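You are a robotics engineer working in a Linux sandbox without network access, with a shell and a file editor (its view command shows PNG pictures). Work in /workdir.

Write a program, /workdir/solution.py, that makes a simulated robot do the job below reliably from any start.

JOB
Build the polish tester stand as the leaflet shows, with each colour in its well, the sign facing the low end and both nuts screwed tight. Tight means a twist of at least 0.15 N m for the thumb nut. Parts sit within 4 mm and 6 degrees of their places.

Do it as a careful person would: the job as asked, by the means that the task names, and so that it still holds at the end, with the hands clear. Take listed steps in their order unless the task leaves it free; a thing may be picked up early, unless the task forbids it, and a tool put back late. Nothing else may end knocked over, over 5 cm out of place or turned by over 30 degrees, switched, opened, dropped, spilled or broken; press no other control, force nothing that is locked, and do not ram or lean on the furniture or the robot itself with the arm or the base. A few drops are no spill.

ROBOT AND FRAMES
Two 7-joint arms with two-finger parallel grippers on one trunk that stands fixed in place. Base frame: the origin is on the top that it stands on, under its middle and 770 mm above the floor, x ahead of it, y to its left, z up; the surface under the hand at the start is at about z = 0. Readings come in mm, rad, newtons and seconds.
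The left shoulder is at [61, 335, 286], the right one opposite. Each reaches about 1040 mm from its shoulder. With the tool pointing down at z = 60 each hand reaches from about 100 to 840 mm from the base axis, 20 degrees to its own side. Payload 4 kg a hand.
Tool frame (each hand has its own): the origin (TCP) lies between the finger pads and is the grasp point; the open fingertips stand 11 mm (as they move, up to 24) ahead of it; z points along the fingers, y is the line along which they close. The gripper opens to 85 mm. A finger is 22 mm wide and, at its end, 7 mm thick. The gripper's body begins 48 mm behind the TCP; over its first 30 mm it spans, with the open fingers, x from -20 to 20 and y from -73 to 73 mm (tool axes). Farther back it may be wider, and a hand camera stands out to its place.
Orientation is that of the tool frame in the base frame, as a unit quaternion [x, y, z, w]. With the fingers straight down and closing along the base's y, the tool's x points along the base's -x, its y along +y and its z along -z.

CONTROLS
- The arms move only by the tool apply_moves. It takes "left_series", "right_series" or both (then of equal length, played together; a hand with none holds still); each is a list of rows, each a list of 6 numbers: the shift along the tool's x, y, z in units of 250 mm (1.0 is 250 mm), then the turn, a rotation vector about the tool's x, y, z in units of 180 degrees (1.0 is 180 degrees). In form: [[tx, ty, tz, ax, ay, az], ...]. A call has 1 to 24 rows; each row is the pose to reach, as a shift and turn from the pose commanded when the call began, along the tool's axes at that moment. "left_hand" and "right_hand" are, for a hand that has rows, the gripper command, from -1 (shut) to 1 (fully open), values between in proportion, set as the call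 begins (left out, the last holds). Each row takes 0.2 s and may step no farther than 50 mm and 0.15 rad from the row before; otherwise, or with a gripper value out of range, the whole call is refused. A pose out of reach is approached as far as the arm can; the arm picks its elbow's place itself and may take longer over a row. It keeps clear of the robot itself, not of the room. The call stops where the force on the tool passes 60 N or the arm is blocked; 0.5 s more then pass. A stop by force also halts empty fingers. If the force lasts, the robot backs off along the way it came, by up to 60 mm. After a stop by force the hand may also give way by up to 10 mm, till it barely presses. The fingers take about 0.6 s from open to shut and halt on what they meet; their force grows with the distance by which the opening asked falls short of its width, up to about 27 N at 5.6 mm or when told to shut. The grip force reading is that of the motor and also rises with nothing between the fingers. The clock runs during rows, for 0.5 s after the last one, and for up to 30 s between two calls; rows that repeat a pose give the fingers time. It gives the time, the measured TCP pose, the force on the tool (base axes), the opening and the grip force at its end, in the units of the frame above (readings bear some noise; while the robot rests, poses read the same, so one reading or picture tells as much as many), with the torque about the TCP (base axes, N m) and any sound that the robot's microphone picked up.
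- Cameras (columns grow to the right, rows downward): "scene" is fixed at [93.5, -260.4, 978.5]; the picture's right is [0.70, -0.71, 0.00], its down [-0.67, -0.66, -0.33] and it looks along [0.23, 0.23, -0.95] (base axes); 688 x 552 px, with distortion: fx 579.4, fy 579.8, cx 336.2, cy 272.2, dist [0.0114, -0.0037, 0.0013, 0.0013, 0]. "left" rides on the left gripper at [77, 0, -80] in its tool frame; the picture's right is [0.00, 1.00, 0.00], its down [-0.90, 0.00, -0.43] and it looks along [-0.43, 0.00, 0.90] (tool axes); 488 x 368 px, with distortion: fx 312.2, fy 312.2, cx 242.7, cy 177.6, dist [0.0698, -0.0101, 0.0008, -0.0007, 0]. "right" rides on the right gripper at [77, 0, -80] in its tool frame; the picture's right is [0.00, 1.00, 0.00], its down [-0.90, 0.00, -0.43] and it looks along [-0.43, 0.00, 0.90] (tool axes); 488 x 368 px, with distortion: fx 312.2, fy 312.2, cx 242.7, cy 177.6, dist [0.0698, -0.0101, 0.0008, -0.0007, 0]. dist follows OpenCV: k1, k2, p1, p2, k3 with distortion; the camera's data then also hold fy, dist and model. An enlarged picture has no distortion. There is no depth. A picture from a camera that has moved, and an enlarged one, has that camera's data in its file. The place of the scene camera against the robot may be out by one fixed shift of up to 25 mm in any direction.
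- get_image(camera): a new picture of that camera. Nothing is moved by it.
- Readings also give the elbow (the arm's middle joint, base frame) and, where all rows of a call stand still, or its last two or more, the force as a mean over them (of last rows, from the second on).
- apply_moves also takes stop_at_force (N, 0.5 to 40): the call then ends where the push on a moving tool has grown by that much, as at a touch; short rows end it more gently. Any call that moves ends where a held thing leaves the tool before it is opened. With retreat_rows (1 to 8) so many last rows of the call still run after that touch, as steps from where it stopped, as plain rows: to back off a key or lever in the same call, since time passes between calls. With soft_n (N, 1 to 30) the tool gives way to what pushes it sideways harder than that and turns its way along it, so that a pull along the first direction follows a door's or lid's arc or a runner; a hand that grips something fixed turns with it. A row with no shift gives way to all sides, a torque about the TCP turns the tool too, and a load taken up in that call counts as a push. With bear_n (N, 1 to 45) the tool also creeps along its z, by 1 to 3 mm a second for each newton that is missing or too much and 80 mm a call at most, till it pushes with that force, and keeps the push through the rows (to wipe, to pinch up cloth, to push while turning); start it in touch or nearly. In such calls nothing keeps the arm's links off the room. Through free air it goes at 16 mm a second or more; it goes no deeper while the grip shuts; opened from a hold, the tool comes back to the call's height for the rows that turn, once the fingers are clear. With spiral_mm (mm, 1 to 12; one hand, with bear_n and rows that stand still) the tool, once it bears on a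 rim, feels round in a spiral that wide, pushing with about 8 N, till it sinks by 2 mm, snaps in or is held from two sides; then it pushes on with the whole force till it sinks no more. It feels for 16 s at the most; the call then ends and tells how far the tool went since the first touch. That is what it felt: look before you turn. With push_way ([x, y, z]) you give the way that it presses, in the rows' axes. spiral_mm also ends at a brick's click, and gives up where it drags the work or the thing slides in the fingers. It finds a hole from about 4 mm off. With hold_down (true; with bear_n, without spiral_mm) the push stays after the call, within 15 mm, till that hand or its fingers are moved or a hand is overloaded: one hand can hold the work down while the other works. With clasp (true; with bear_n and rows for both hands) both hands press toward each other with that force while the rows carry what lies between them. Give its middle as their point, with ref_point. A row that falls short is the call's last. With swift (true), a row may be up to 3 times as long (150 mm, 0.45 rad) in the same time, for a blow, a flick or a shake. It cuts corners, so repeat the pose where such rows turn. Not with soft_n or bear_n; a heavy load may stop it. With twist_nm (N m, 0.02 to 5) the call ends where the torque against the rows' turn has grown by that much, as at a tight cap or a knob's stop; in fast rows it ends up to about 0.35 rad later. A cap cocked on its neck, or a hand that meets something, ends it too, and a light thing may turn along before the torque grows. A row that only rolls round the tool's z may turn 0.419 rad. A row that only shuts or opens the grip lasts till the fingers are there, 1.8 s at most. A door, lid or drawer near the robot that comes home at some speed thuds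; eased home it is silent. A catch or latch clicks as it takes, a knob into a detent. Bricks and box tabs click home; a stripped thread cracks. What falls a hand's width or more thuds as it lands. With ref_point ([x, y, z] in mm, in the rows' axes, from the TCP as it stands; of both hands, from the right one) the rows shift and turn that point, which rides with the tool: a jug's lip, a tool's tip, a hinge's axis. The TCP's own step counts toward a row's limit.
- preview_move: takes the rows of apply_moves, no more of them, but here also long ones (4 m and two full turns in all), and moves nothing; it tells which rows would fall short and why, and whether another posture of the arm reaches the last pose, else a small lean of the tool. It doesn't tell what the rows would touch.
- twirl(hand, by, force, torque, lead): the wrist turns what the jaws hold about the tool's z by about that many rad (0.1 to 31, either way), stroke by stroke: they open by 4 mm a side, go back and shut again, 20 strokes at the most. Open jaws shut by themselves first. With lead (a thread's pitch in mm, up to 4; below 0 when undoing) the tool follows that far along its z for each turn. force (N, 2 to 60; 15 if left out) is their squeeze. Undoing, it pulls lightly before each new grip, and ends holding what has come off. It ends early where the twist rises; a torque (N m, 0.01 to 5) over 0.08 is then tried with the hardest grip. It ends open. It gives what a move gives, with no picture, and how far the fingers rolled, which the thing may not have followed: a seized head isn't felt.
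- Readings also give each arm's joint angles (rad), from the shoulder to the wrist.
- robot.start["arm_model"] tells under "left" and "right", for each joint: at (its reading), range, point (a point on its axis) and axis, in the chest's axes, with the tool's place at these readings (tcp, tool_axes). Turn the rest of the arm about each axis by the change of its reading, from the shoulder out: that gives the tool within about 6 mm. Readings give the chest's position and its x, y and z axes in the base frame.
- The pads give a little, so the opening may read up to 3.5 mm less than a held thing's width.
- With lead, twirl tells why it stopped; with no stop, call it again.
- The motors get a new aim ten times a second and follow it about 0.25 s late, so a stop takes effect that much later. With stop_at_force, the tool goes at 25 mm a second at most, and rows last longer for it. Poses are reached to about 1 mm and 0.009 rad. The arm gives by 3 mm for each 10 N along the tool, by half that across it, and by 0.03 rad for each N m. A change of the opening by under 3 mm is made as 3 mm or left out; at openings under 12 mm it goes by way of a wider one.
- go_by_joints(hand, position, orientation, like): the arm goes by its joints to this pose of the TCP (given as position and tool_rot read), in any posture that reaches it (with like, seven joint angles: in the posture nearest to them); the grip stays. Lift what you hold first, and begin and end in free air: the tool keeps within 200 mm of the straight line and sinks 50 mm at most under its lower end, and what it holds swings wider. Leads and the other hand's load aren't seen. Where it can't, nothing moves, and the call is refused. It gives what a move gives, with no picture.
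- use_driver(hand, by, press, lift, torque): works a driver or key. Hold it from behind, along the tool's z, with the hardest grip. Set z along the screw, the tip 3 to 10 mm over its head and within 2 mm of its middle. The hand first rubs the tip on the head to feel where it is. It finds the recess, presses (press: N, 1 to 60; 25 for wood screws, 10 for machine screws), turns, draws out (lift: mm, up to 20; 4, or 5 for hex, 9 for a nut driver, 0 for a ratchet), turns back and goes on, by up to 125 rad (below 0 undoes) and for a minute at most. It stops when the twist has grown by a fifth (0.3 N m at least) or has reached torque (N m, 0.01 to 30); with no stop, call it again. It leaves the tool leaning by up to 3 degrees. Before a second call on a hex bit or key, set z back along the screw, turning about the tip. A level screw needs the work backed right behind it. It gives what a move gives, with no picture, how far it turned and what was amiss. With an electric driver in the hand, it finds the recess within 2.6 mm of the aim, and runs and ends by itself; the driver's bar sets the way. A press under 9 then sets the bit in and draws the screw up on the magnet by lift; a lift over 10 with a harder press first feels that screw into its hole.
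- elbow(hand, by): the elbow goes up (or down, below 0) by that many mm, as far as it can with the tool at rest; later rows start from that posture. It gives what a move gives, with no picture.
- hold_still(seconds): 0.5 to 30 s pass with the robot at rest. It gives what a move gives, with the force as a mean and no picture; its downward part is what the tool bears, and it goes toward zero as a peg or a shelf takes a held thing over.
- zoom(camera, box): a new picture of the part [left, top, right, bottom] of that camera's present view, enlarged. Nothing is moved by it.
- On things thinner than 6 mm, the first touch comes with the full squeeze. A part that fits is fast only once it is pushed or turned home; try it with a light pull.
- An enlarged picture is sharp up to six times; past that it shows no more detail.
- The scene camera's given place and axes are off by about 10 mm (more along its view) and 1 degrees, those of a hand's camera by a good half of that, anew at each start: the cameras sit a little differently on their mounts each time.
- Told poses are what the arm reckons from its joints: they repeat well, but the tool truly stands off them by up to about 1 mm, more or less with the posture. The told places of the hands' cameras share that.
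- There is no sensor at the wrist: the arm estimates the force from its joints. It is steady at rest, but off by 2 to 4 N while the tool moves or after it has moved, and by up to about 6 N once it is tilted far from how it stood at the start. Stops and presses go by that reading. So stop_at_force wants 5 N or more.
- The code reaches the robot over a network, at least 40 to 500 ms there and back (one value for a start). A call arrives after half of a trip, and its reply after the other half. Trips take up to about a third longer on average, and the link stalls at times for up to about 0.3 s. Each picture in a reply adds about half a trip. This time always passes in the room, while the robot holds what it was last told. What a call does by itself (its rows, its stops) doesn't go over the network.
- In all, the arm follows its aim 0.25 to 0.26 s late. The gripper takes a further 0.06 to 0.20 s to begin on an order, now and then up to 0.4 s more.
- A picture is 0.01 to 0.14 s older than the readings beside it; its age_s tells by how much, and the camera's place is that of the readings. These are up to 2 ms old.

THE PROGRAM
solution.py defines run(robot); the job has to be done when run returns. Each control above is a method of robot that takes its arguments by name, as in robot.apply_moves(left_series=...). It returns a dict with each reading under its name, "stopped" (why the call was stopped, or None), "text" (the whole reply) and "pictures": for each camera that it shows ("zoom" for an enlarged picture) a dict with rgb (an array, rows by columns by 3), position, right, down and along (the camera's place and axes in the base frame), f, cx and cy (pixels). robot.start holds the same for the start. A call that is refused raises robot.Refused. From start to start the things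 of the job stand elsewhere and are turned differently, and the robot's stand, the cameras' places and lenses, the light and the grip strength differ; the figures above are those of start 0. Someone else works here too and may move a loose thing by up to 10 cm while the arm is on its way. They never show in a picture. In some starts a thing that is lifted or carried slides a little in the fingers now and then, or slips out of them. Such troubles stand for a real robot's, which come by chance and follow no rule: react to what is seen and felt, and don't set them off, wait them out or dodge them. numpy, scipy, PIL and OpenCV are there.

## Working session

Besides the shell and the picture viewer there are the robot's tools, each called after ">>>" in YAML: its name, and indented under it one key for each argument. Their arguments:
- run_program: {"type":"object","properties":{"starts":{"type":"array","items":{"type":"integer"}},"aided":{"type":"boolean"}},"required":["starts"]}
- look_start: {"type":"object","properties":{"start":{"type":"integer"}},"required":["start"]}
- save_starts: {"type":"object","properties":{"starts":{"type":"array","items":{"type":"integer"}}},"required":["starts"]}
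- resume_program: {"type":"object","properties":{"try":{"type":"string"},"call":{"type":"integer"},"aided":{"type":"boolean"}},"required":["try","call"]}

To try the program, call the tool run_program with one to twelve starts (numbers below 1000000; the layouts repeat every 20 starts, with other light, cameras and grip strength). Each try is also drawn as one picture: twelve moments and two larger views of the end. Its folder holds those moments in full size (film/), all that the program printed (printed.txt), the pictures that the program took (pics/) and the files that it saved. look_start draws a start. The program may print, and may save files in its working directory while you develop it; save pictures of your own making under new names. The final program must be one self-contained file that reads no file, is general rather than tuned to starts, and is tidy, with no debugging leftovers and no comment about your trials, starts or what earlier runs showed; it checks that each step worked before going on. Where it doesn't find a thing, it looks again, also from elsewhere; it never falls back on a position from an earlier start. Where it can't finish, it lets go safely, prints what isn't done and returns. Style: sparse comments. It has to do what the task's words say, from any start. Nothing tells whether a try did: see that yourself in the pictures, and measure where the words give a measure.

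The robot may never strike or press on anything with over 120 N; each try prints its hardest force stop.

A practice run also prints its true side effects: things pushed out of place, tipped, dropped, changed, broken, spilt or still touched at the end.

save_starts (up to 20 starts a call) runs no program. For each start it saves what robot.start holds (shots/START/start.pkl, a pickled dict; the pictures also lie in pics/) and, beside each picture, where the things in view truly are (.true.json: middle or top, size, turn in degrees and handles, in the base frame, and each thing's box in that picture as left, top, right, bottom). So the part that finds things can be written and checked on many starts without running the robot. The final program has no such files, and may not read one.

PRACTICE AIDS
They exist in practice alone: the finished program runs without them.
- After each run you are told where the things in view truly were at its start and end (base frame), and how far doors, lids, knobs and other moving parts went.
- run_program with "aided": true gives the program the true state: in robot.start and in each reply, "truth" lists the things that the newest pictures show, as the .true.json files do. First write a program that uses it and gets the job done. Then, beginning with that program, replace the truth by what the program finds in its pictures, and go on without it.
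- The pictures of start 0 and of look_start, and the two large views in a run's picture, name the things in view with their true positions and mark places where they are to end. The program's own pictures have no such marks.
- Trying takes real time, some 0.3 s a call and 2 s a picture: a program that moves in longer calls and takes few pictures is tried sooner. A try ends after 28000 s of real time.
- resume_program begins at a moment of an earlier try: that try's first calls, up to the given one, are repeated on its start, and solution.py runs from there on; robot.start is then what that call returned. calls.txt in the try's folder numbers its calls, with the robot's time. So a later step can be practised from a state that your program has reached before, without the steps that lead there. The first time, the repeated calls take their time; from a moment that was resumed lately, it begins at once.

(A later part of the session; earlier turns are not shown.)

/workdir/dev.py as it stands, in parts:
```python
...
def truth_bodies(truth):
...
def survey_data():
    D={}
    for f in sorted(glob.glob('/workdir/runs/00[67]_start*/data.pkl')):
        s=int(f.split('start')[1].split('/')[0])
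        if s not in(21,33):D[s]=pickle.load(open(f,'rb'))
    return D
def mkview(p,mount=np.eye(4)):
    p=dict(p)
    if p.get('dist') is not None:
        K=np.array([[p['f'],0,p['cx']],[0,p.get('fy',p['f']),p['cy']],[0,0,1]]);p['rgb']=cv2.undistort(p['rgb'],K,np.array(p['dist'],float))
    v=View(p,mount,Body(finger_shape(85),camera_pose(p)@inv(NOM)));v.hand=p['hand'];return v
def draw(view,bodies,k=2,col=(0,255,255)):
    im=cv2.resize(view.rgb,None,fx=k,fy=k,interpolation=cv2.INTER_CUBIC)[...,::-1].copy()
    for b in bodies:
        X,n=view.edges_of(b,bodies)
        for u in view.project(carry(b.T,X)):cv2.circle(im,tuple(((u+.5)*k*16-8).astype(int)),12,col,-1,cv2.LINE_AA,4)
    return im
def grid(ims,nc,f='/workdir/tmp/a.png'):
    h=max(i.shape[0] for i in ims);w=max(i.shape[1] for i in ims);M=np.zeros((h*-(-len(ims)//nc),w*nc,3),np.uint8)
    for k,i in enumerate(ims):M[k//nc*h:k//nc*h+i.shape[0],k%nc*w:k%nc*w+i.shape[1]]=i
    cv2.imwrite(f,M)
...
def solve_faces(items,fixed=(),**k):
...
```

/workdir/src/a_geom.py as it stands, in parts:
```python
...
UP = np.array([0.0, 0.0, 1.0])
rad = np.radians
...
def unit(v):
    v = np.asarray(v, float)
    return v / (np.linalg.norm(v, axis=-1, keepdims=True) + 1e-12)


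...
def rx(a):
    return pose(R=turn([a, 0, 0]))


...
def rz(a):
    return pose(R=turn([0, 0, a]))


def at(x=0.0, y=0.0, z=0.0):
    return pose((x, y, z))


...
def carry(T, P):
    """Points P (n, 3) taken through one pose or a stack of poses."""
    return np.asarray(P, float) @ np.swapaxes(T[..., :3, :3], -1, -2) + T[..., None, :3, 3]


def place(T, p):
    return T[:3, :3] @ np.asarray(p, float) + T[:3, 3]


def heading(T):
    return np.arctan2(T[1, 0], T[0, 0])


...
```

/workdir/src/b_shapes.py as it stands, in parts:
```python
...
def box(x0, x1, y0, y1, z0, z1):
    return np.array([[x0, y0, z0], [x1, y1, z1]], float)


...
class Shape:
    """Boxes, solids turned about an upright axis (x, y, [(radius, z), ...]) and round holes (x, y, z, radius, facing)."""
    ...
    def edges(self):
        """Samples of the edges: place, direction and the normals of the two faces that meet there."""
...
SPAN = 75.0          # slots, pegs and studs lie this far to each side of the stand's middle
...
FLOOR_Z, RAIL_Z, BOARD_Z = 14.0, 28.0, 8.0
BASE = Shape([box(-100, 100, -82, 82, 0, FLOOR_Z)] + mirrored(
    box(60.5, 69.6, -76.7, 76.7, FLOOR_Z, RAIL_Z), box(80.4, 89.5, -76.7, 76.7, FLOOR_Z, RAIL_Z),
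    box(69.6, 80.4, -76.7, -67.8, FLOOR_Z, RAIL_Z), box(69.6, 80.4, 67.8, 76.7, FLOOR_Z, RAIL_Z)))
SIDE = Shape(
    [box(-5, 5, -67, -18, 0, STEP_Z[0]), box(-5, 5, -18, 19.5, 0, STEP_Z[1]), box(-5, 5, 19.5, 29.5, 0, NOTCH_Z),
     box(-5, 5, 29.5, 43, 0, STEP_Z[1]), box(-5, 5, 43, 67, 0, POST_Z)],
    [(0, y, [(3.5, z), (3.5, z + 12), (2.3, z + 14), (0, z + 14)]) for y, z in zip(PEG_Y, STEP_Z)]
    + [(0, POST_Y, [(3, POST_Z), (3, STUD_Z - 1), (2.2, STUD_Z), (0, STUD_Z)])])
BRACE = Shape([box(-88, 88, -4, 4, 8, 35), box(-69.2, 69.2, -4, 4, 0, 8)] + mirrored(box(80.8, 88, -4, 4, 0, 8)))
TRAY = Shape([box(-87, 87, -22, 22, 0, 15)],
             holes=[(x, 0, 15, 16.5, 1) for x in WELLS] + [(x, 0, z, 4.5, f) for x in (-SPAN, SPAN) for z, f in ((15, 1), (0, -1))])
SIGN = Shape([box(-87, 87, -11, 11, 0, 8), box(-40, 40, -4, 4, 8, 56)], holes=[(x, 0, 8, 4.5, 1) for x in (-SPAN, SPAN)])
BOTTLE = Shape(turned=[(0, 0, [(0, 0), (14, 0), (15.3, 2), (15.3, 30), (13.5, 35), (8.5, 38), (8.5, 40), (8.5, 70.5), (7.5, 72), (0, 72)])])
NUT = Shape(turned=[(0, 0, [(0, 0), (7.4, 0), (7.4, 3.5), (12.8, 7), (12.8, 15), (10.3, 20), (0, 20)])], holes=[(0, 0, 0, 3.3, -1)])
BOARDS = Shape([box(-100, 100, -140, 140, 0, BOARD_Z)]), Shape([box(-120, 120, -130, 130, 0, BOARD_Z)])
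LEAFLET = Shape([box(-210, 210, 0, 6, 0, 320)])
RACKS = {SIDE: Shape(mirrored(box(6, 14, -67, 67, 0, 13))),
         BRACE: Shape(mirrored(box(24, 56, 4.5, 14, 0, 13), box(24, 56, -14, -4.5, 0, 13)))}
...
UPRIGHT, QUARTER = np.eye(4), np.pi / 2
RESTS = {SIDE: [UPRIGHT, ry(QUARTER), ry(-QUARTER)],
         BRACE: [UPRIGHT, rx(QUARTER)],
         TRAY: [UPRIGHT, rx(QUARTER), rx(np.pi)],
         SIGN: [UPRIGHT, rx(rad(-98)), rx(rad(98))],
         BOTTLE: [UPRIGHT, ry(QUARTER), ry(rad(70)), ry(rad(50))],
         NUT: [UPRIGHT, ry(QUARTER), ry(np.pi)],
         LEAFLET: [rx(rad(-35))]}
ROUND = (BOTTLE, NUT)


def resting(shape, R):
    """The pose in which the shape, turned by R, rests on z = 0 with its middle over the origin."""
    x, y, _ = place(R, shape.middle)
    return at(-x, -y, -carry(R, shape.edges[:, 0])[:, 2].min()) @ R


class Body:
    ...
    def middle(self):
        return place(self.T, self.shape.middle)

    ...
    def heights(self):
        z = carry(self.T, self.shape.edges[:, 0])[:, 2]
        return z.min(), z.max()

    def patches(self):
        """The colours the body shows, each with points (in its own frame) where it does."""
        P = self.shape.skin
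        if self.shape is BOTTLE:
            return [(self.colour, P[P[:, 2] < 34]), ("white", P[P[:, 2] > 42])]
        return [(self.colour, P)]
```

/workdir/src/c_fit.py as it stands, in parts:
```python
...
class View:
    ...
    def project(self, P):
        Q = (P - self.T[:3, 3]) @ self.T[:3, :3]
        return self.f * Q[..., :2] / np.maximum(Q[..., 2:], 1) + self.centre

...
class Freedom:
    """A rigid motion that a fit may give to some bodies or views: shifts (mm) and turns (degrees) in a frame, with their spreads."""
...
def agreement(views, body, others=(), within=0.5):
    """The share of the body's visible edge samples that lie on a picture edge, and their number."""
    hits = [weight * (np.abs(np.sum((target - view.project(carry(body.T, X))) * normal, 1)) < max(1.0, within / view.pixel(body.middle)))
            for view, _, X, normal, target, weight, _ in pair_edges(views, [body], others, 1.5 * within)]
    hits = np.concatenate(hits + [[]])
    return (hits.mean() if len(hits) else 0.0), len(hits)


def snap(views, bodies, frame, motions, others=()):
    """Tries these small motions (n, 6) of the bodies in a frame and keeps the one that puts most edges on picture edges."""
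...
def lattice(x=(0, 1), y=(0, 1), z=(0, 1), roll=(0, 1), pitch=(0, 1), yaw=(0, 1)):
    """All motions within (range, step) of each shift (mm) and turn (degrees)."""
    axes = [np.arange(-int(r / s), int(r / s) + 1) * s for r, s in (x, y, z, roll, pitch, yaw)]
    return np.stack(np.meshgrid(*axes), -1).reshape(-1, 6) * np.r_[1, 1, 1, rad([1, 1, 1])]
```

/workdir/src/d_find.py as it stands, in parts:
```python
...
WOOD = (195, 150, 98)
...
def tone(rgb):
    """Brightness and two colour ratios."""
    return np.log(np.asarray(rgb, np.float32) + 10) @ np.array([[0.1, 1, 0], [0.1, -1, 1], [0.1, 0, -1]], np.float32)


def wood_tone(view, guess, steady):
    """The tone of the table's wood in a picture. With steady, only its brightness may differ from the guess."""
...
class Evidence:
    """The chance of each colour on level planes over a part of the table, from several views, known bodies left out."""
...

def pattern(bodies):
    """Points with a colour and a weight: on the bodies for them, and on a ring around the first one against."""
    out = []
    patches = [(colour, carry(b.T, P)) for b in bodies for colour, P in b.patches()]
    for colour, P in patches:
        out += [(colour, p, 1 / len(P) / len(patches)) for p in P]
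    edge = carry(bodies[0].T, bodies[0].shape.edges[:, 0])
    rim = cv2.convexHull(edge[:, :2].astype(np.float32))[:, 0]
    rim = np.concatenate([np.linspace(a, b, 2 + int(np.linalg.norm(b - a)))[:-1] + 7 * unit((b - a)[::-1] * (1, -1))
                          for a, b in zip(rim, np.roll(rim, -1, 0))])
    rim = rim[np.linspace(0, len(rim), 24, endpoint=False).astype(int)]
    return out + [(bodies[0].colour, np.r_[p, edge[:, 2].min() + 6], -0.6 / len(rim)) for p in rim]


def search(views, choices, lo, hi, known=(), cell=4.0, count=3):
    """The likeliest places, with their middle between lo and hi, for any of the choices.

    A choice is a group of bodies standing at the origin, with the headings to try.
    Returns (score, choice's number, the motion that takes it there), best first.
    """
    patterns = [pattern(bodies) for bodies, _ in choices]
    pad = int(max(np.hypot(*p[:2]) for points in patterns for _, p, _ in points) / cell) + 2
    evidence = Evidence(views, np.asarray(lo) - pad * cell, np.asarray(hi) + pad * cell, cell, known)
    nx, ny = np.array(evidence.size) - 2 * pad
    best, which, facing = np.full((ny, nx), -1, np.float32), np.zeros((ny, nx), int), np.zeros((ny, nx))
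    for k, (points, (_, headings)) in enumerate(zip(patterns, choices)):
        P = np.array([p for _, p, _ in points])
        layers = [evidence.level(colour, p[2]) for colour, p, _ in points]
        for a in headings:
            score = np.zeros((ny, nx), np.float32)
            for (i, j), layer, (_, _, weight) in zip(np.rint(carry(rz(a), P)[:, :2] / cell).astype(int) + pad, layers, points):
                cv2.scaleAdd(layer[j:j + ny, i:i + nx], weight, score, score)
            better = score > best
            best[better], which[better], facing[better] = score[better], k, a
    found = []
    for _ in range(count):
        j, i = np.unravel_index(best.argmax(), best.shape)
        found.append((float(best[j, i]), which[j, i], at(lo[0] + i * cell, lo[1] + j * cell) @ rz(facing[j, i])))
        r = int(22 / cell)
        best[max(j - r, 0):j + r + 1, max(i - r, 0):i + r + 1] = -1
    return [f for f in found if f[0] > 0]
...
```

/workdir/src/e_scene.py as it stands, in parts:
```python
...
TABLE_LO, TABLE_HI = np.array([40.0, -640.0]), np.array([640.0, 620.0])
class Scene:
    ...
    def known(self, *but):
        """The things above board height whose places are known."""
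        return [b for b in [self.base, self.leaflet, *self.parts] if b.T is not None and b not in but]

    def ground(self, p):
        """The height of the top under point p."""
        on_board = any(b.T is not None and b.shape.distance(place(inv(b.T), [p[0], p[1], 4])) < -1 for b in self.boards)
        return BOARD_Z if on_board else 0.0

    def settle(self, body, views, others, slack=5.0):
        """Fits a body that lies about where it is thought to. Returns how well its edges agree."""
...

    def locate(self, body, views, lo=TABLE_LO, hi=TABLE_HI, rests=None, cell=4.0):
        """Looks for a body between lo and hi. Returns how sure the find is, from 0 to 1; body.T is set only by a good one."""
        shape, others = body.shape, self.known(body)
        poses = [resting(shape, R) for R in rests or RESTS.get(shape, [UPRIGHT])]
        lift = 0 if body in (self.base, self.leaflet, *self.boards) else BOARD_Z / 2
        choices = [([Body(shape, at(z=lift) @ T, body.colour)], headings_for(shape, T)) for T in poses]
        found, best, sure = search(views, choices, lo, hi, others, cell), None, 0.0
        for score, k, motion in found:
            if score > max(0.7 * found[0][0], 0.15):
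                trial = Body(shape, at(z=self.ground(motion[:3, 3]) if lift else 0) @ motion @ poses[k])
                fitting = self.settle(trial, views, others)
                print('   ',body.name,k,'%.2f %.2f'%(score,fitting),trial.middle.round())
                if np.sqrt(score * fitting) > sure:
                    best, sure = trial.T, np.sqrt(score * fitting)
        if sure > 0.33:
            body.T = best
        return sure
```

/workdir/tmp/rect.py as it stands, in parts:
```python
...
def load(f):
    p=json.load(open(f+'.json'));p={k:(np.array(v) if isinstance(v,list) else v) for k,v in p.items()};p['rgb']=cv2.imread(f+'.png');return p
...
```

View /workdir/tmp/a.png

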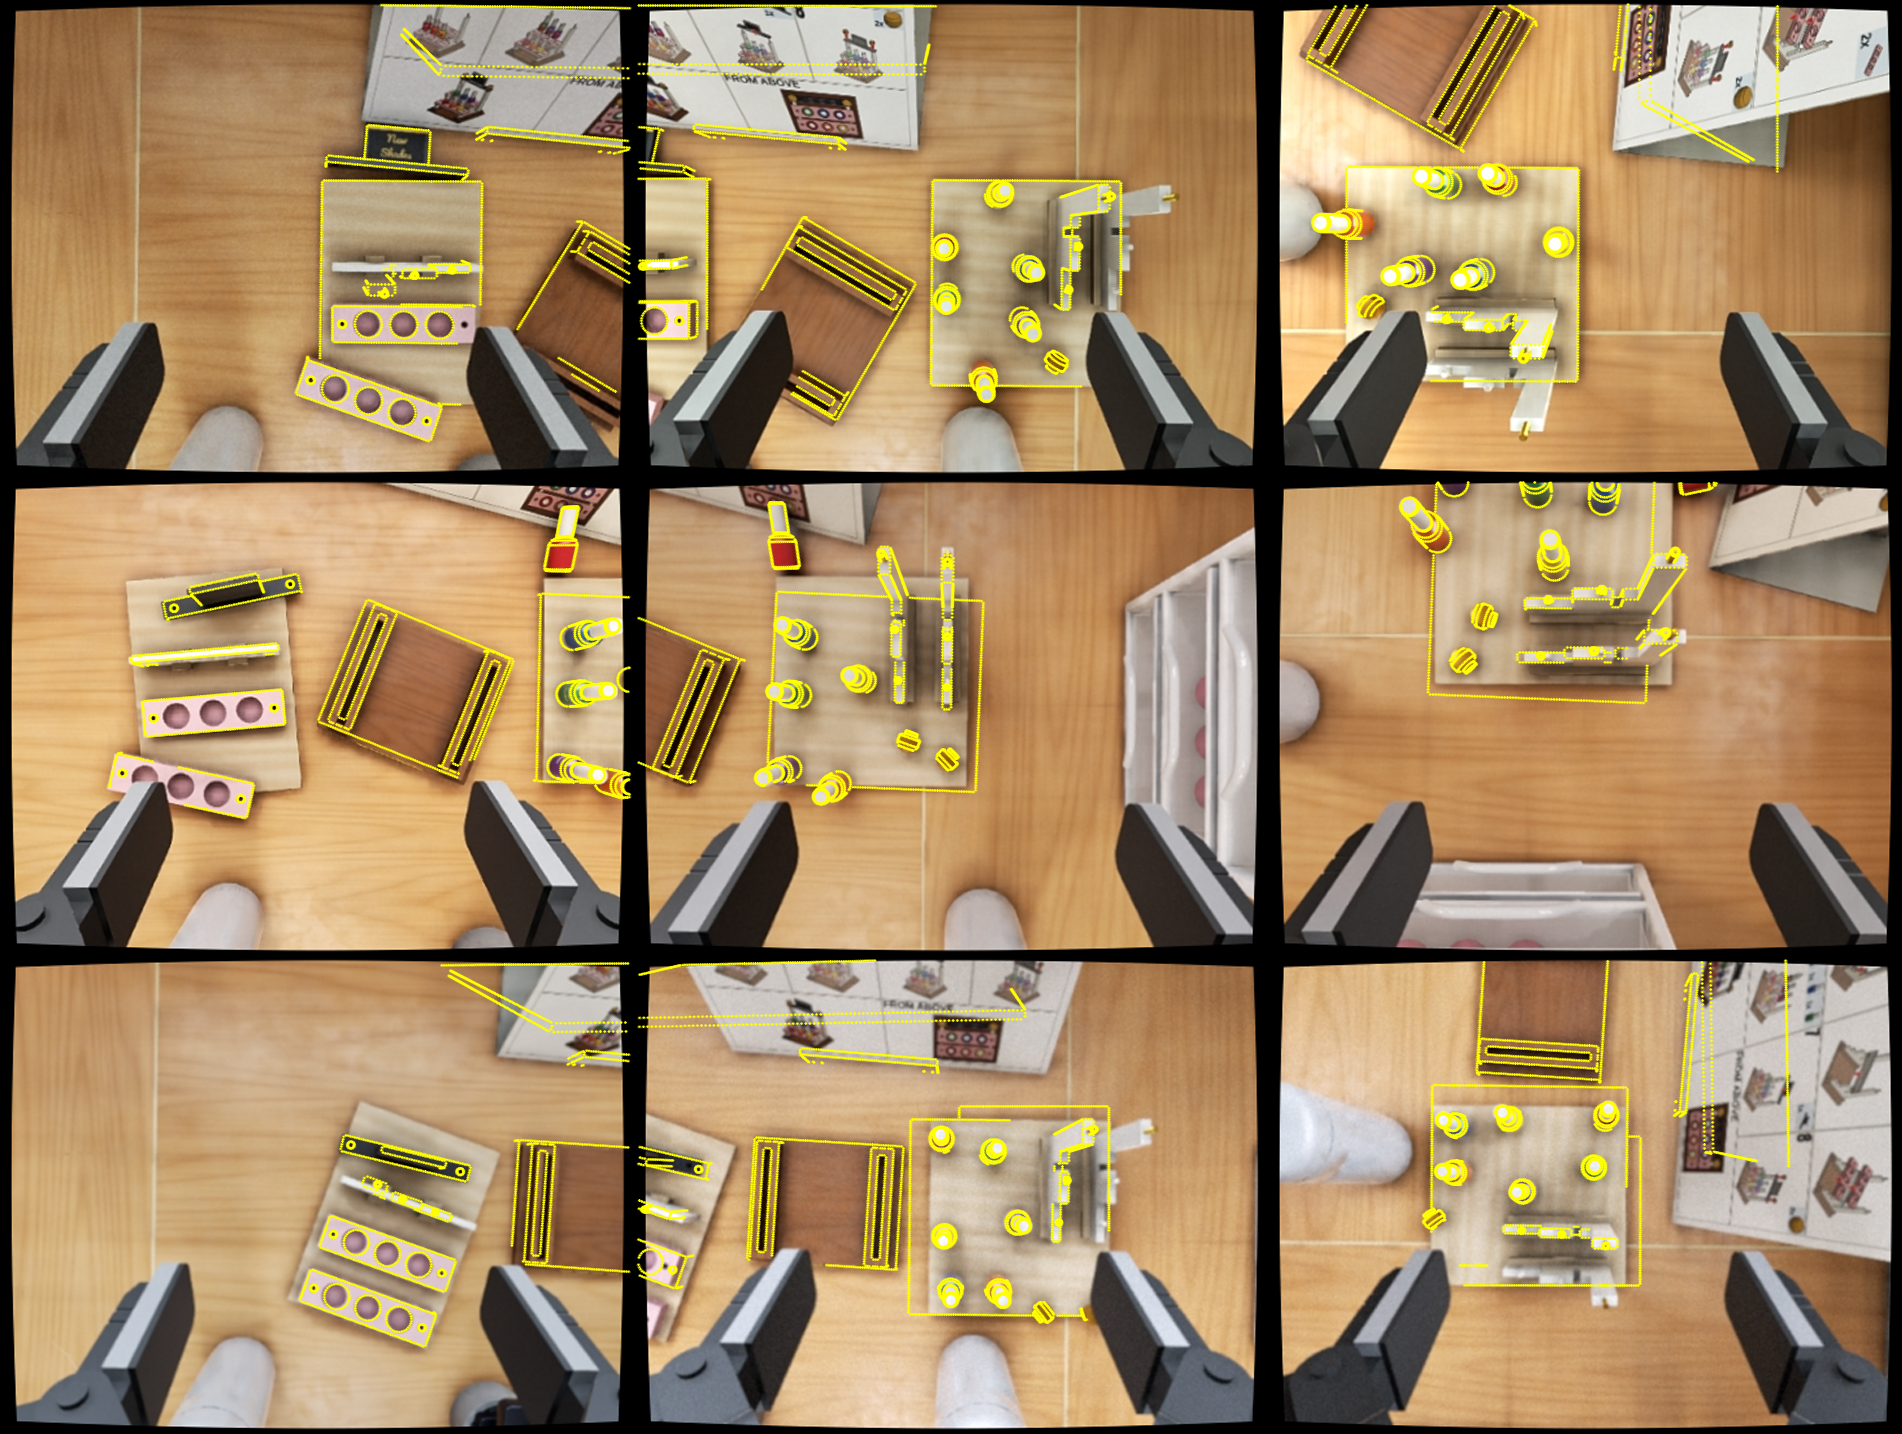

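```bash
cd /workdir; python - <<'E'
s=open('src/d_find.py').read()
i=s.index('def pattern(')
s=s[:i]+'''def pattern(bodies):
    """The bodies' coloured patches, then a ring of points round the first body where its colour should have ended."""
    edge = carry(bodies[0].T, bodies[0].shape.edges[:, 0])
    rim = cv2.convexHull(edge[:, :2].astype(np.float32))[:, 0]
    rim = np.concatenate([np.linspace(a, b, 2 + int(np.linalg.norm(b - a)))[:-1] + 7 * unit((b - a)[::-1] * (1, -1))
                          for a, b in zip(rim, np.roll(rim, -1, 0))])
    rim = rim[np.linspace(0, len(rim), 32, endpoint=False).astype(int)]
    return [(colour, carry(b.T, P)) for b in bodies for colour, P in b.patches()] + [
        (bodies[0].colour, np.c_[rim, np.full(len(rim), edge[:, 2].min() + 6)])]


def search(views, bodies, headings, lo, hi, known=(), cell=4.0, count=2):
    """The likeliest places between lo and hi for a group of bodies that is given at the origin, as (score, motion)."""
    patches = pattern(bodies)
    pad = int(max(np.linalg.norm(P[:, :2], axis=1).max() for _, P in patches) / cell) + 2
    evidence = Evidence(views, np.asarray(lo) - pad * cell, np.asarray(hi) + pad * cell, cell, known)
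    layers = [[evidence.level(colour, z) for z in P[:, 2]] for colour, P in patches]
    nx, ny = np.array(evidence.size) - 2 * pad
    best, facing = np.full((ny, nx), -1, np.float32), np.zeros((ny, nx))
    for a in headings:
        means = np.zeros((len(patches), ny, nx), np.float32)
        for mean, (_, P), levels in zip(means, patches, layers):
            for (i, j), level in zip(np.rint(carry(rz(a), P)[:, :2] / cell).astype(int) + pad, levels):
                cv2.scaleAdd(level[j:j + ny, i:i + nx], 1 / len(P), mean, mean)
        score = means[:-1].prod(0) ** (1 / (len(means) - 1)) * (1 - 0.8 * means[-1])
        facing[score > best] = a
        best = np.maximum(best, score)
    found, r = [], int(max(22, bodies[0].shape.radius / 2) / cell)
    for _ in range(count):
        j, i = np.unravel_index(best.argmax(), best.shape)
        found.append((float(best[j, i]), at(lo[0] + i * cell, lo[1] + j * cell) @ rz(facing[j, i])))
        best[max(j - r, 0):j + r + 1, max(i - r, 0):i + r + 1] = -1
    return found


def headings_for(shape, rest):
    level = abs(rest[2, 2]) > 0.99
    if shape in ROUND and level:
        return [0.0]
    return np.arange(0, np.pi if level and shape in (BASE, TRAY, BRACE, SIGN) else 2 * np.pi, min(0.25, 7 / shape.radius))
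'''
open('src/d_find.py','w').write(s)
s=open('src/b_shapes.py').read()
s=s.replace('''        return [(self.colour, P)]
''','''        if self.shape is BASE:
            return [(self.colour, P), ("black", np.array([(x, y, RAIL_Z) for x in (-SPAN, SPAN) for y in np.linspace(-62, 62, 12)]))]
        return [(self.colour, P)]
''')
open('src/b_shapes.py','w').write(s)
s=open('src/e_scene.py').read()
i=s.index('    def locate(')
s=s[:i]+'''    def locate(self, body, views, lo=TABLE_LO, hi=TABLE_HI, rests=None, cell=4.0):
        """Looks for a body between lo and hi. Returns how sure the find is, from 0 to 1; body.T is set only by a good one."""
        shape, others, found = body.shape, self.known(body), []
        for k, rest in enumerate(rests or RESTS.get(shape, [UPRIGHT])):
            T = resting(shape, rest)
            trial = Body(shape, at(z=0 if shape is BASE else BOARD_Z / 2) @ T, body.colour)
            found += [(score * (0.85 if k else 1), motion @ T)
                      for score, motion in search(views, [trial], headings_for(shape, T), lo, hi, others, cell)]
        found.sort(key=lambda f: -f[0])
        best, sure = None, 0.0
        for score, T in found[:4]:
            if score > max(0.7 * found[0][0], 0.15):
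                trial = Body(shape, at(z=self.ground(place(T, shape.middle))) @ T)
                fitting = self.settle(trial, views, others)
                print('   ',body.name,'%.1f %.2f %.2f'%(T[2,2],score,fitting),trial.middle.round())
                if np.sqrt(score * fitting) > sure:
                    best, sure = trial.T, np.sqrt(score * fitting)
        if sure > 0.33:
            body.T = best
        return sure

    def locate_group(self, members, views, headings):
        """Looks for bodies that stand in a fixed way to each other, given as (body, pose in the group)."""
        others, best, sure = self.known(*(b for b, _ in members)), None, 0.0
        group = [Body(b.shape, T, b.colour) for b, T in members]
        for score, motion in search(views, group, headings, TABLE_LO, TABLE_HI + (150, 0), others, 5.0, 3):
            trial = [Body(b.shape, motion @ b.T) for b in group]
            snap(views, trial, trial[0].frame, lattice((14, 1.4), (14, 1.4), yaw=(3, 0.75)), others)
            fit(views, trial, [Freedom(trial, trial[0].frame, (4, 4, 0.7), (0.2, 0.2, 3))], others, (2, 1))
            fitting = np.mean([agreement(views, b, others + trial, 1.0)[0] for b in trial])
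            print('   ',members[0][0].name,'%.2f %.2f'%(score,fitting),trial[0].middle.round())
            if np.sqrt(max(score, 0) * fitting) > sure:
                best, sure = trial, np.sqrt(score * fitting)
        if sure > 0.25:
            for (body, _), trial in zip(members, best):
                body.T = trial.T
        return sure

    def of(self, shape):
        return [p for p in self.parts if p.shape is shape]

    def find_all(self, views):
        """Finds whatever has no place yet."""
        out=[]
        if self.leaflet.T is None:
            out+=[self.locate_group([(self.leaflet, resting(LEAFLET, rx(rad(-35))))], views, rad(np.arange(-130, -50, 2.0)))]
        for board, shape, places in zip(self.boards, (BRACE, SIDE), ([(0, 34)], [(40, 40), (95, 40)])):
            if board.T is None:
                racked = [(part, at(*xy, BOARD_Z)) for part, xy in zip(self.of(shape), places)]
                out+=[self.locate_group([(board, UPRIGHT), *racked], views, rad(np.arange(0, 360, 4.0)))]
                self.racks += [Body(RACKS[shape], board.T @ T) for _, T in racked if board.T is not None]
        for part in self.parts:
            if part.T is None:
                out+=[self.locate(part, views, rests=[UPRIGHT] if part.shape is NUT else None)]
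        return out
'''
open('src/e_scene.py','w').write(s)
E
cat > tmp/t2.py <<'E'
exec(open('dev.py').read())
D=survey_data();M=pickle.load(open('tmp/mounts.pkl','rb'));ims=[]
import builtins
for s in map(int,sys.argv[2:]) if sys.argv[2:] else D:
    V=[mkview(p,M[s][p['hand']]) for p in D[s][0][:4]];TB=truth_bodies(D[s][1][:4])
    for v in V:v.wood=wood_tone(v,tone(WOOD),False)
    sc=Scene();t=time.time();out=[]
    if sys.argv[1]=='q':print=lambda *a:None
    Q=[sc.locate(sc.base,V)]+sc.find_all(V)
    for b in [sc.base,*sc.parts]:
        c=[x for x in TB if x.shape is b.shape and (b.shape is not BOTTLE or b.colour in x.name)]
        e=min([np.linalg.norm(x.middle-b.middle) for x in c],default=-1) if b.T is not None else 999
        if e>2.5:out.append('%s!%d'%(b.name[:3],e))
    L=[t for l in D[s][1] for t in l if t['name']=='leaflet']
    builtins.print(s,'%.1fs'%(time.time()-t),*['%d'%(100*q) for q in Q],*out,'leaf',sc.leaflet.T is not None and (sc.leaflet.middle.round(),np.degrees(heading(sc.leaflet.T)).round()),L and (L[0]['centre'],L[0]['yaw']))
    ims+=[draw(v,sc.known()+[b for b in sc.boards if b.T is not None]+sc.racks,1.3) for v in V[:2]+V[3:]]
grid(ims[:6],3)
E
python tmp/t2.py q | cut -c1-250
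```

```text
0 5.5s 54 30 68 69 80 79 72 56 46 55 54 65 53 54 51 tra!2 tra!3 red!6 yel!8 gre!8 blu!3 pur!6 nut!4 leaf (array([659., -49., 133.]), np.float64(-82.0)) ([649.0, -63.0, 133.0], -90.0)
16 5.5s 53 39 64 66 83 78 74 64 50 57 64 63 58 63 61 bas!3 red!3 ora!7 gre!2 blu!2 leaf (array([ 423., -614.,  133.]), np.float64(-51.0)) ([681.0, -1.0, 133.0], -105.0)
5 5.5s 20 22 56 65 73 71 60 56 63 57 60 58 60 59 53 bas!999 red!2 ora!4 yel!3 gre!6 pur!3 leaf False ([635.0, 48.0, 133.0], -92.0)
6 5.3s 54 53 65 55 78 76 67 62 64 58 64 69 68 73 29 sig!3 ora!2 nut!999 leaf (array([547., -54., 134.]), np.float64(-95.0)) []
23 5.2s 20 40 55 59 63 62 59 55 60 49 60 54 58 66 59 bas!999 tra!2 red!7 ora!12 yel!7 blu!8 nut!2 leaf (array([ 701., -154.,  133.]), np.float64(-89.0)) []
24 5.0s 61 49 64 69 81 77 67 67 70 57 70 73 68 74 72 bas!3 tra!3 sig!3 leaf (array([ 641., -101.,  133.]), np.float64(-91.0)) ([642.0, -97.0, 133.0], -91.0)
28 4.8s 26 36 63 59 68 65 47 56 47 59 58 51 55 64 55 bas!999 tra!7 sig!27 red!6 ora!3 yel!6 gre!7 blu!10 pur!8 sid!2 sid!3 nut!3 nut!3 leaf (array([621.,  65., 133.]), np.float64(-87.0)) ([615.0, 70.0, 133.0], -82.0)
29 5.2s 37 42 65 58 75 75 74 45 34 47 52 54 51 58 45 bas!2 red!7 blu!2 pur!3 sid!2 sid!2 bra!2 nut!2 leaf (array([ 578., -151.,  133.]), np.float64(-94.0)) ([581.0, -144.0, 133.0], -94.0)
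30 4.7s 25 51 76 65 84 79 78 54 52 51 57 62 61 63 48 bas!999 red!9 yel!8 gre!8 blu!8 pur!7 sid!2 leaf (array([624.,  33., 133.]), np.float64(-84.0)) []
32 5.2s 51 42 67 65 83 75 80 62 55 54 68 62 64 71 66 bas!6 tra!6 red!3 yel!3 leaf (array([702.,  19., 133.]), np.float64(-95.0)) []
35 5.0s 40 45 63 72 79 72 64 60 47 51 64 65 58 64 47 bas!4 red!7 ora!2 blu!3 sid!2 sid!2 nut!4 nut!2 leaf (array([ 566., -226.,  133.]), np.float64(-94.0)) ([567.0, -220.0, 133.0], -94.0)
37 5.1s 48 52 71 67 80 76 80 61 64 56 71 60 64 60 45 nut!4 leaf (array([595., -29., 135.]), np.float64(-89.0)) ([596.0, -27.0, 133.0], -89.0)
38 5.3s 45 42 59 62 80 77 69 60 41 58 46 66 56 67 67 bas!8 red!7 ora!332 gre!4 blu!7 sid!2 sid!2 bra!2 nut!2 nut!2 leaf (array([ 696., -255.,  133.]), np.float64(-96.0)) []
39 5.5s 50 42 64 57 71 66 77 48 45 47 57 59 66 57 47 red!3 ora!3 blu!3 pur!12 sid!2 nut!4 leaf (array([ 556., -172.,  133.]), np.float64(-89.0)) ([556.0, -165.0, 133.0], -90.0)
```

View /workdir/tmp/a.png

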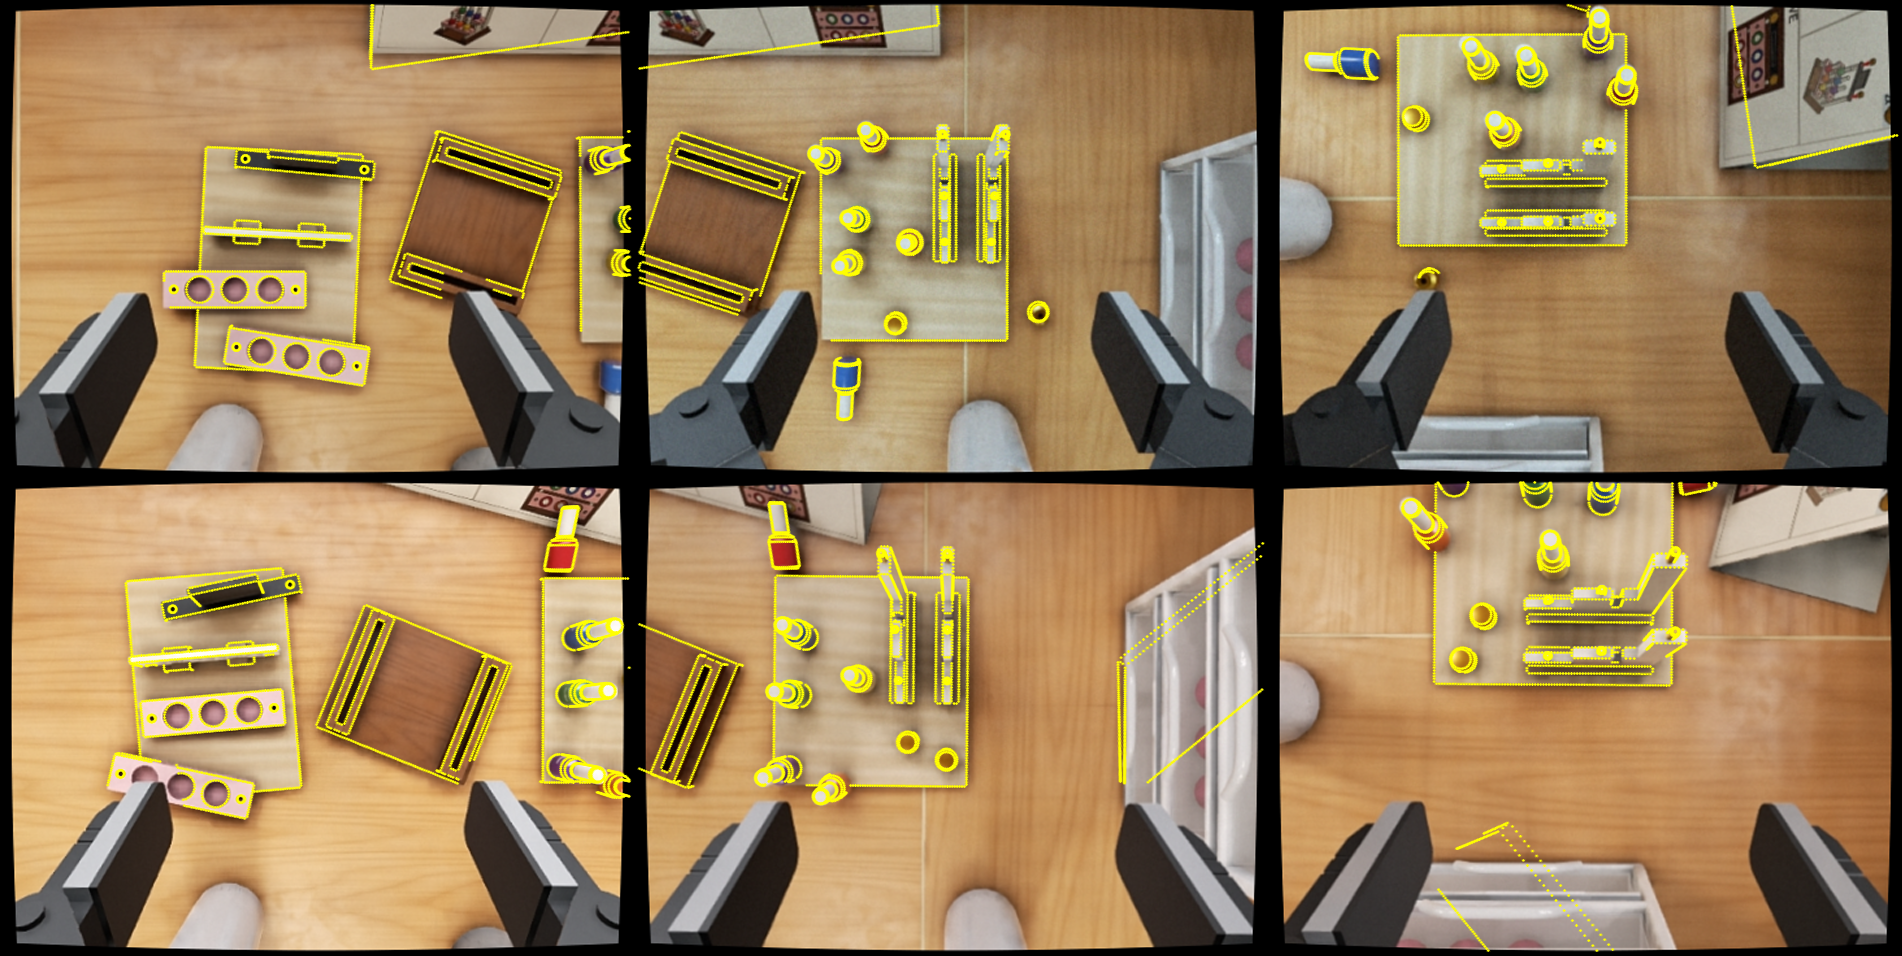

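```bash
cd /workdir; python - <<'E'
s=open('src/d_find.py').read()
i=s.index('def pattern(');j=s.index('def search(')
s=s[:i]+'''def border(points, offset, count=32):
    """Level points spread along the outline of some points, so far outside it."""
    corners = cv2.convexHull(points[:, :2].astype(np.float32))[:, 0]
    rim = np.concatenate([np.linspace(a, b, 2 + int(np.linalg.norm(b - a)))[:-1] + offset * unit((b - a)[::-1] * (1, -1))
                          for a, b in zip(corners, np.roll(corners, -1, 0))])
    return np.c_[rim[np.linspace(0, len(rim), count, endpoint=False).astype(int)], np.zeros(count)]


def patches_of(body):
    """The colours that a body shows, each with points where it does."""
    shape, P = body.shape, body.shape.skin
    if shape in PLATES:
        P = border(shape.edges[:, 0], -8, 48) + shape.boxes[0, 1, 2] * UP
    patches = [(body.colour, P)]
    if shape is BOTTLE:
        patches = [(body.colour, P[P[:, 2] < 34]), ("white", P[P[:, 2] > 42])]
    return [(colour, carry(body.T, P)) for colour, P in patches]


def pattern(bodies):
    """The bodies' coloured patches, then a ring of points round the first body where its colour should have ended."""
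    first, edge = bodies[0], bodies[0].shape.edges[:, 0]
    if first.shape in PLATES:
        around = carry(first.T, border(edge, 8, 48) + first.shape.boxes[0, 1, 2] * UP)
    else:
        around = border(carry(first.T, edge), 7) + (first.heights[0] + 6) * UP
    return [patch for b in bodies for patch in patches_of(b)] + [(first.colour, around)]


'''+s[j:]
open('src/d_find.py','w').write(s)
s=open('src/b_shapes.py').read()
s=s[:s.index('\n    def patches(self):')]
s=s.replace("LEAFLET = Shape([box(-210, 210, 0, 6, 0, 320)])","LEAFLET = Shape([box(-210, 210, 0, 320, 0, 6)])").replace(""",
         LEAFLET: [rx(rad(-35))]}
ROUND = (BOTTLE, NUT)""","""}
ROUND, PLATES = (BOTTLE, NUT), (BASE, LEAFLET, *BOARDS)""")
open('src/b_shapes.py','w').write(s)
s=open('src/e_scene.py').read()
s=s.replace("resting(LEAFLET, rx(rad(-35))))], views, rad(np.arange(-130, -50, 2.0)))]","resting(LEAFLET, rx(rad(55))))], views, rad(np.arange(-120, -59, 2.0)), (500, -400), (850, 400))]")
s=s.replace("def locate_group(self, members, views, headings):","def locate_group(self, members, views, headings, lo=TABLE_LO, hi=TABLE_HI):").replace("TABLE_LO, TABLE_HI + (150, 0), others","lo, hi, others")
open('src/e_scene.py','w').write(s)
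E
python tmp/t2.py q | cut -c1-250
cat > tmp/t3.py <<'E'
exec(open('dev.py').read())
D=survey_data();M=pickle.load(open('tmp/mounts.pkl','rb'));ims=[]
for k,S,key,sym in((13,BOTTLE,'yellow',()),(11,NUT,'nut',()),(10,TRAY,'tray',(0,1)),(12,SIGN,'sign',(0,1))):
  items=[]
  for s,(P,tr) in D.items():
    if len(P)<=k:continue
    v=mkview(P[k],M[s][P[k]['hand']]);TB=truth_bodies(tr[k:k+1])
    c=[b for b in TB if key in b.name and b.tilt in(0,180)]
    if not c:continue
    b=min(c,key=lambda b:np.linalg.norm(v.project(b.middle)-v.size/2));b.others=[o for o in TB if o is not b]
    snap([v],[b],b.frame,lattice((6,.5),(6,.5),yaw=(0,1) if S in ROUND else (1.5,.5)),b.others);fit([v],[b],[Freedom([b],b.frame,(4,4,.7),(.3,.3,2))],b.others,(1.5,1,.5))
    items.append(([v],b));print('%.2f'%agreement([v],b,b.others)[0],end=' ')
    if len(items) in(1,3,4):ims.append(draw(v,[b],1.3))
  print();solve_faces(items,sym=sym,free=((4,4,.7),(.3,.3,2)),reach=1.5,fixed=[('h',0.,0.)])
grid(ims,3)
E
python tmp/t3.py
```

```text
0 5.6s 66 54 67 69 80 79 72 56 46 55 54 65 53 54 51 tra!2 tra!3 red!6 yel!8 gre!8 blu!3 pur!6 nut!4 leaf (array([651., -60., 133.]), np.float64(-90.0)) ([649.0, -63.0, 133.0], -90.0)
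16 5.6s 72 41 67 65 83 78 74 53 50 57 64 63 58 63 61 bas!3 red!3 ora!7 gre!2 blu!2 leaf (array([683.,   4., 134.]), np.float64(-105.0)) ([681.0, -1.0, 133.0], -105.0)
5 5.7s 60 50 58 67 73 71 60 56 28 57 60 58 60 59 53 red!2 ora!999 yel!3 gre!6 pur!3 leaf (array([637.,  53., 134.]), np.float64(-92.0)) ([635.0, 48.0, 133.0], -92.0)
6 5.5s 66 56 64 65 78 76 67 62 64 58 64 69 68 73 29 sig!3 ora!2 nut!999 leaf (array([547., -50., 134.]), np.float64(-95.0)) []
23 5.3s 56 46 60 58 63 62 59 56 60 49 60 54 58 66 59 bas!2 tra!2 ora!12 yel!7 blu!8 nut!2 leaf (array([ 691., -163.,  132.]), np.float64(-94.0)) []
24 5.2s 77 56 66 66 81 77 67 67 70 57 70 73 68 74 72 bas!3 tra!3 sig!3 leaf (array([641., -94., 133.]), np.float64(-91.0)) ([642.0, -97.0, 133.0], -91.0)
28 5.0s 60 43 65 61 68 65 47 56 47 59 58 51 55 64 55 tra!7 sig!27 red!6 ora!3 yel!6 gre!7 blu!10 pur!8 sid!2 sid!3 nut!3 nut!3 leaf (array([612.,  65., 134.]), np.float64(-84.0)) ([615.0, 70.0, 133.0], -82.0)
29 5.4s 54 49 64 59 75 75 74 45 34 47 52 54 51 58 45 bas!4 red!7 blu!2 pur!3 sid!2 sid!2 bra!2 nut!2 leaf (array([ 578., -149.,  133.]), np.float64(-94.0)) ([581.0, -144.0, 133.0], -94.0)
30 5.5s 67 55 77 67 84 79 78 54 52 51 57 62 61 63 48 red!9 yel!8 gre!8 blu!8 pur!7 sid!2 leaf (array([624.,  32., 133.]), np.float64(-84.0)) []
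32 5.9s 73 55 72 66 83 75 80 62 55 54 68 62 64 71 66 tra!6 red!3 yel!3 leaf (array([705.,  17., 133.]), np.float64(-96.0)) []
35 5.4s 66 50 68 70 79 72 64 60 47 51 64 65 58 64 47 bas!4 red!7 ora!2 blu!3 sid!2 sid!2 nut!4 nut!2 leaf (array([ 567., -226.,  134.]), np.float64(-94.0)) ([567.0, -220.0, 133.0], -94.0)
37 5.8s 67 58 73 69 80 76 80 61 64 56 71 60 64 60 45 nut!4 leaf (array([595., -28., 135.]), np.float64(-89.0)) ([596.0, -27.0, 133.0], -89.0)
38 5.7s 64 49 63 62 80 77 69 60 41 58 46 66 56 67 67 bas!6 red!7 ora!332 gre!4 blu!7 sid!2 sid!2 bra!2 nut!2 nut!2 leaf (array([ 700., -219.,  133.]), np.float64(-96.0)) []
39 5.2s 64 44 68 58 71 66 77 48 45 47 57 59 66 57 47 red!3 ora!3 blu!3 pur!12 sid!2 nut!4 leaf (array([ 556., -172.,  133.]), np.float64(-89.0)) ([556.0, -165.0, 133.0], -90.0)
0.43 0.44 0.43 0.45 0.46 0.47 0.44 0.45 0.47 0.42 
h,13.5,35.0 -1.12(0.25) w0.19 | h,15.3,2.0 +0.58(0.34) w0.55 | h,15.3,30.0 -0.12(0.28) w0.25 | h,7.5,72.0 +0.11(0.22) w0.35 | h,8.5,38.0 +1.65(0.26) w0.55 | h,8.5,40.0 -0.23(0.27) w0.75 | h,8.5,70.5 +1.22(0.23) w0.27 | r,flank,15 +0.41(0.03) w0.59 | r,flank,8 +0.70(0.02) w0.74 | r,13.5,35.0 +0.48(0.05) w0.19 | r,15.3,2.0 +0.17(0.10) w0.55 | r,15.3,30.0 +0.19(0.05) w0.25 | r,7.5,72.0 +1.31(0.05) w0.35 | r,8.5,38.0 +0.37(0.06) w0.55 | r,8.5,40.0 +0.44(0.09) w0.75 | r,8.5,70.5 +0.50(0.05) w0.27 | x,8.5 +0.65(0.19) w0.81
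0.39 0.56 0.50 0.56 0.49 0.55 0.55 0.59 0.54 0.59 
h,10.3,20.0 -0.42(0.32) w0.42 | h,12.8,15.0 -0.31(0.35) w0.18 | h,12.8,7.0 -0.69(0.36) w0.34 | h,3.3,0.0 +0.13(0.35) w0.54 | h,7.4,0.0 -0.14(0.34) w0.56 | h,7.4,3.5 -0.50(0.38) w0.57 | r,flank,13 +0.05(0.03) w0.40 | r,flank,7 +0.48(0.11) w0.53 | r,10.3,20.0 +0.58(0.02) w0.42 | r,12.8,15.0 +0.24(0.03) w0.18 | r,12.8,7.0 -0.25(0.07) w0.34 | r,3.3,0.0 +0.37(0.06) w0.54 | r,7.4,0.0 +0.53(0.05) w0.56 | r,7.4,3.5 +0.41(0.10) w0.57 | x,-7.4 -0.52(0.19) w0.70 | x,3.3 -0.41(0.19) w0.91 | x,7.4 +0.57(0.20) w0.95 | z,0.0 -0.00(0.99) w0.85
0.72 0.65 0.47 0.69 0.72 0.73 0.55 0.47 0.46 0.52 
cx,43.0 +2.27(0.11) w0.67 | cx,75.0 -0.46(0.18) w0.73 | h,16.1,15.0 +1.26(0.49) w0.42 | h,16.5,15.0 -0.39(0.42) w0.73 | h,4.5,15.0 -0.34(0.43) w0.77 | r,16.1,15.0 -1.25(0.22) w0.42 | r,16.5,15.0 -0.16(0.04) w0.73 | r,4.5,15.0 -0.50(0.03) w0.77 | x,16.5 -0.04(0.13) w0.87 | x,26.5 +2.38(0.20) w0.44 | x,59.5 +0.27(0.28) w0.17 | x,70.5 +0.04(0.20) w0.75 | x,79.5 -0.87(0.22) w0.75 | x,87.0 +0.90(0.20) w0.90 | y,16.5 -0.23(0.08) w0.75 | y,22.0 +0.42(0.05) w0.86 | y,4.5 -0.53(0.09) w0.71 | z,0.0 +0.59(0.58) w0.91 | z,15.0 -0.59(0.42) w0.84
0.73 0.83 0.69 0.76 0.84 0.81 0.64 0.71 0.62 0.83 
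cx,75.0 +0.01(0.19) w0.74 | h,4.5,8.0 +0.13(0.56) w0.74 | r,4.5,8.0 -0.54(0.04) w0.74 | x,40.0 +0.39(0.11) w0.55 | x,70.5 +0.51(0.22) w0.75 | x,79.5 -0.50(0.25) w0.70 | x,87.0 +0.94(0.21) w0.73 | y,11.0 -0.05(0.04) w0.77 | y,4.0 +0.01(0.03) w0.68 | y,4.5 -0.53(0.12) w0.76 | z,56.0 +0.01(0.47) w0.73 | z,8.0 +0.20(0.56) w0.77
```

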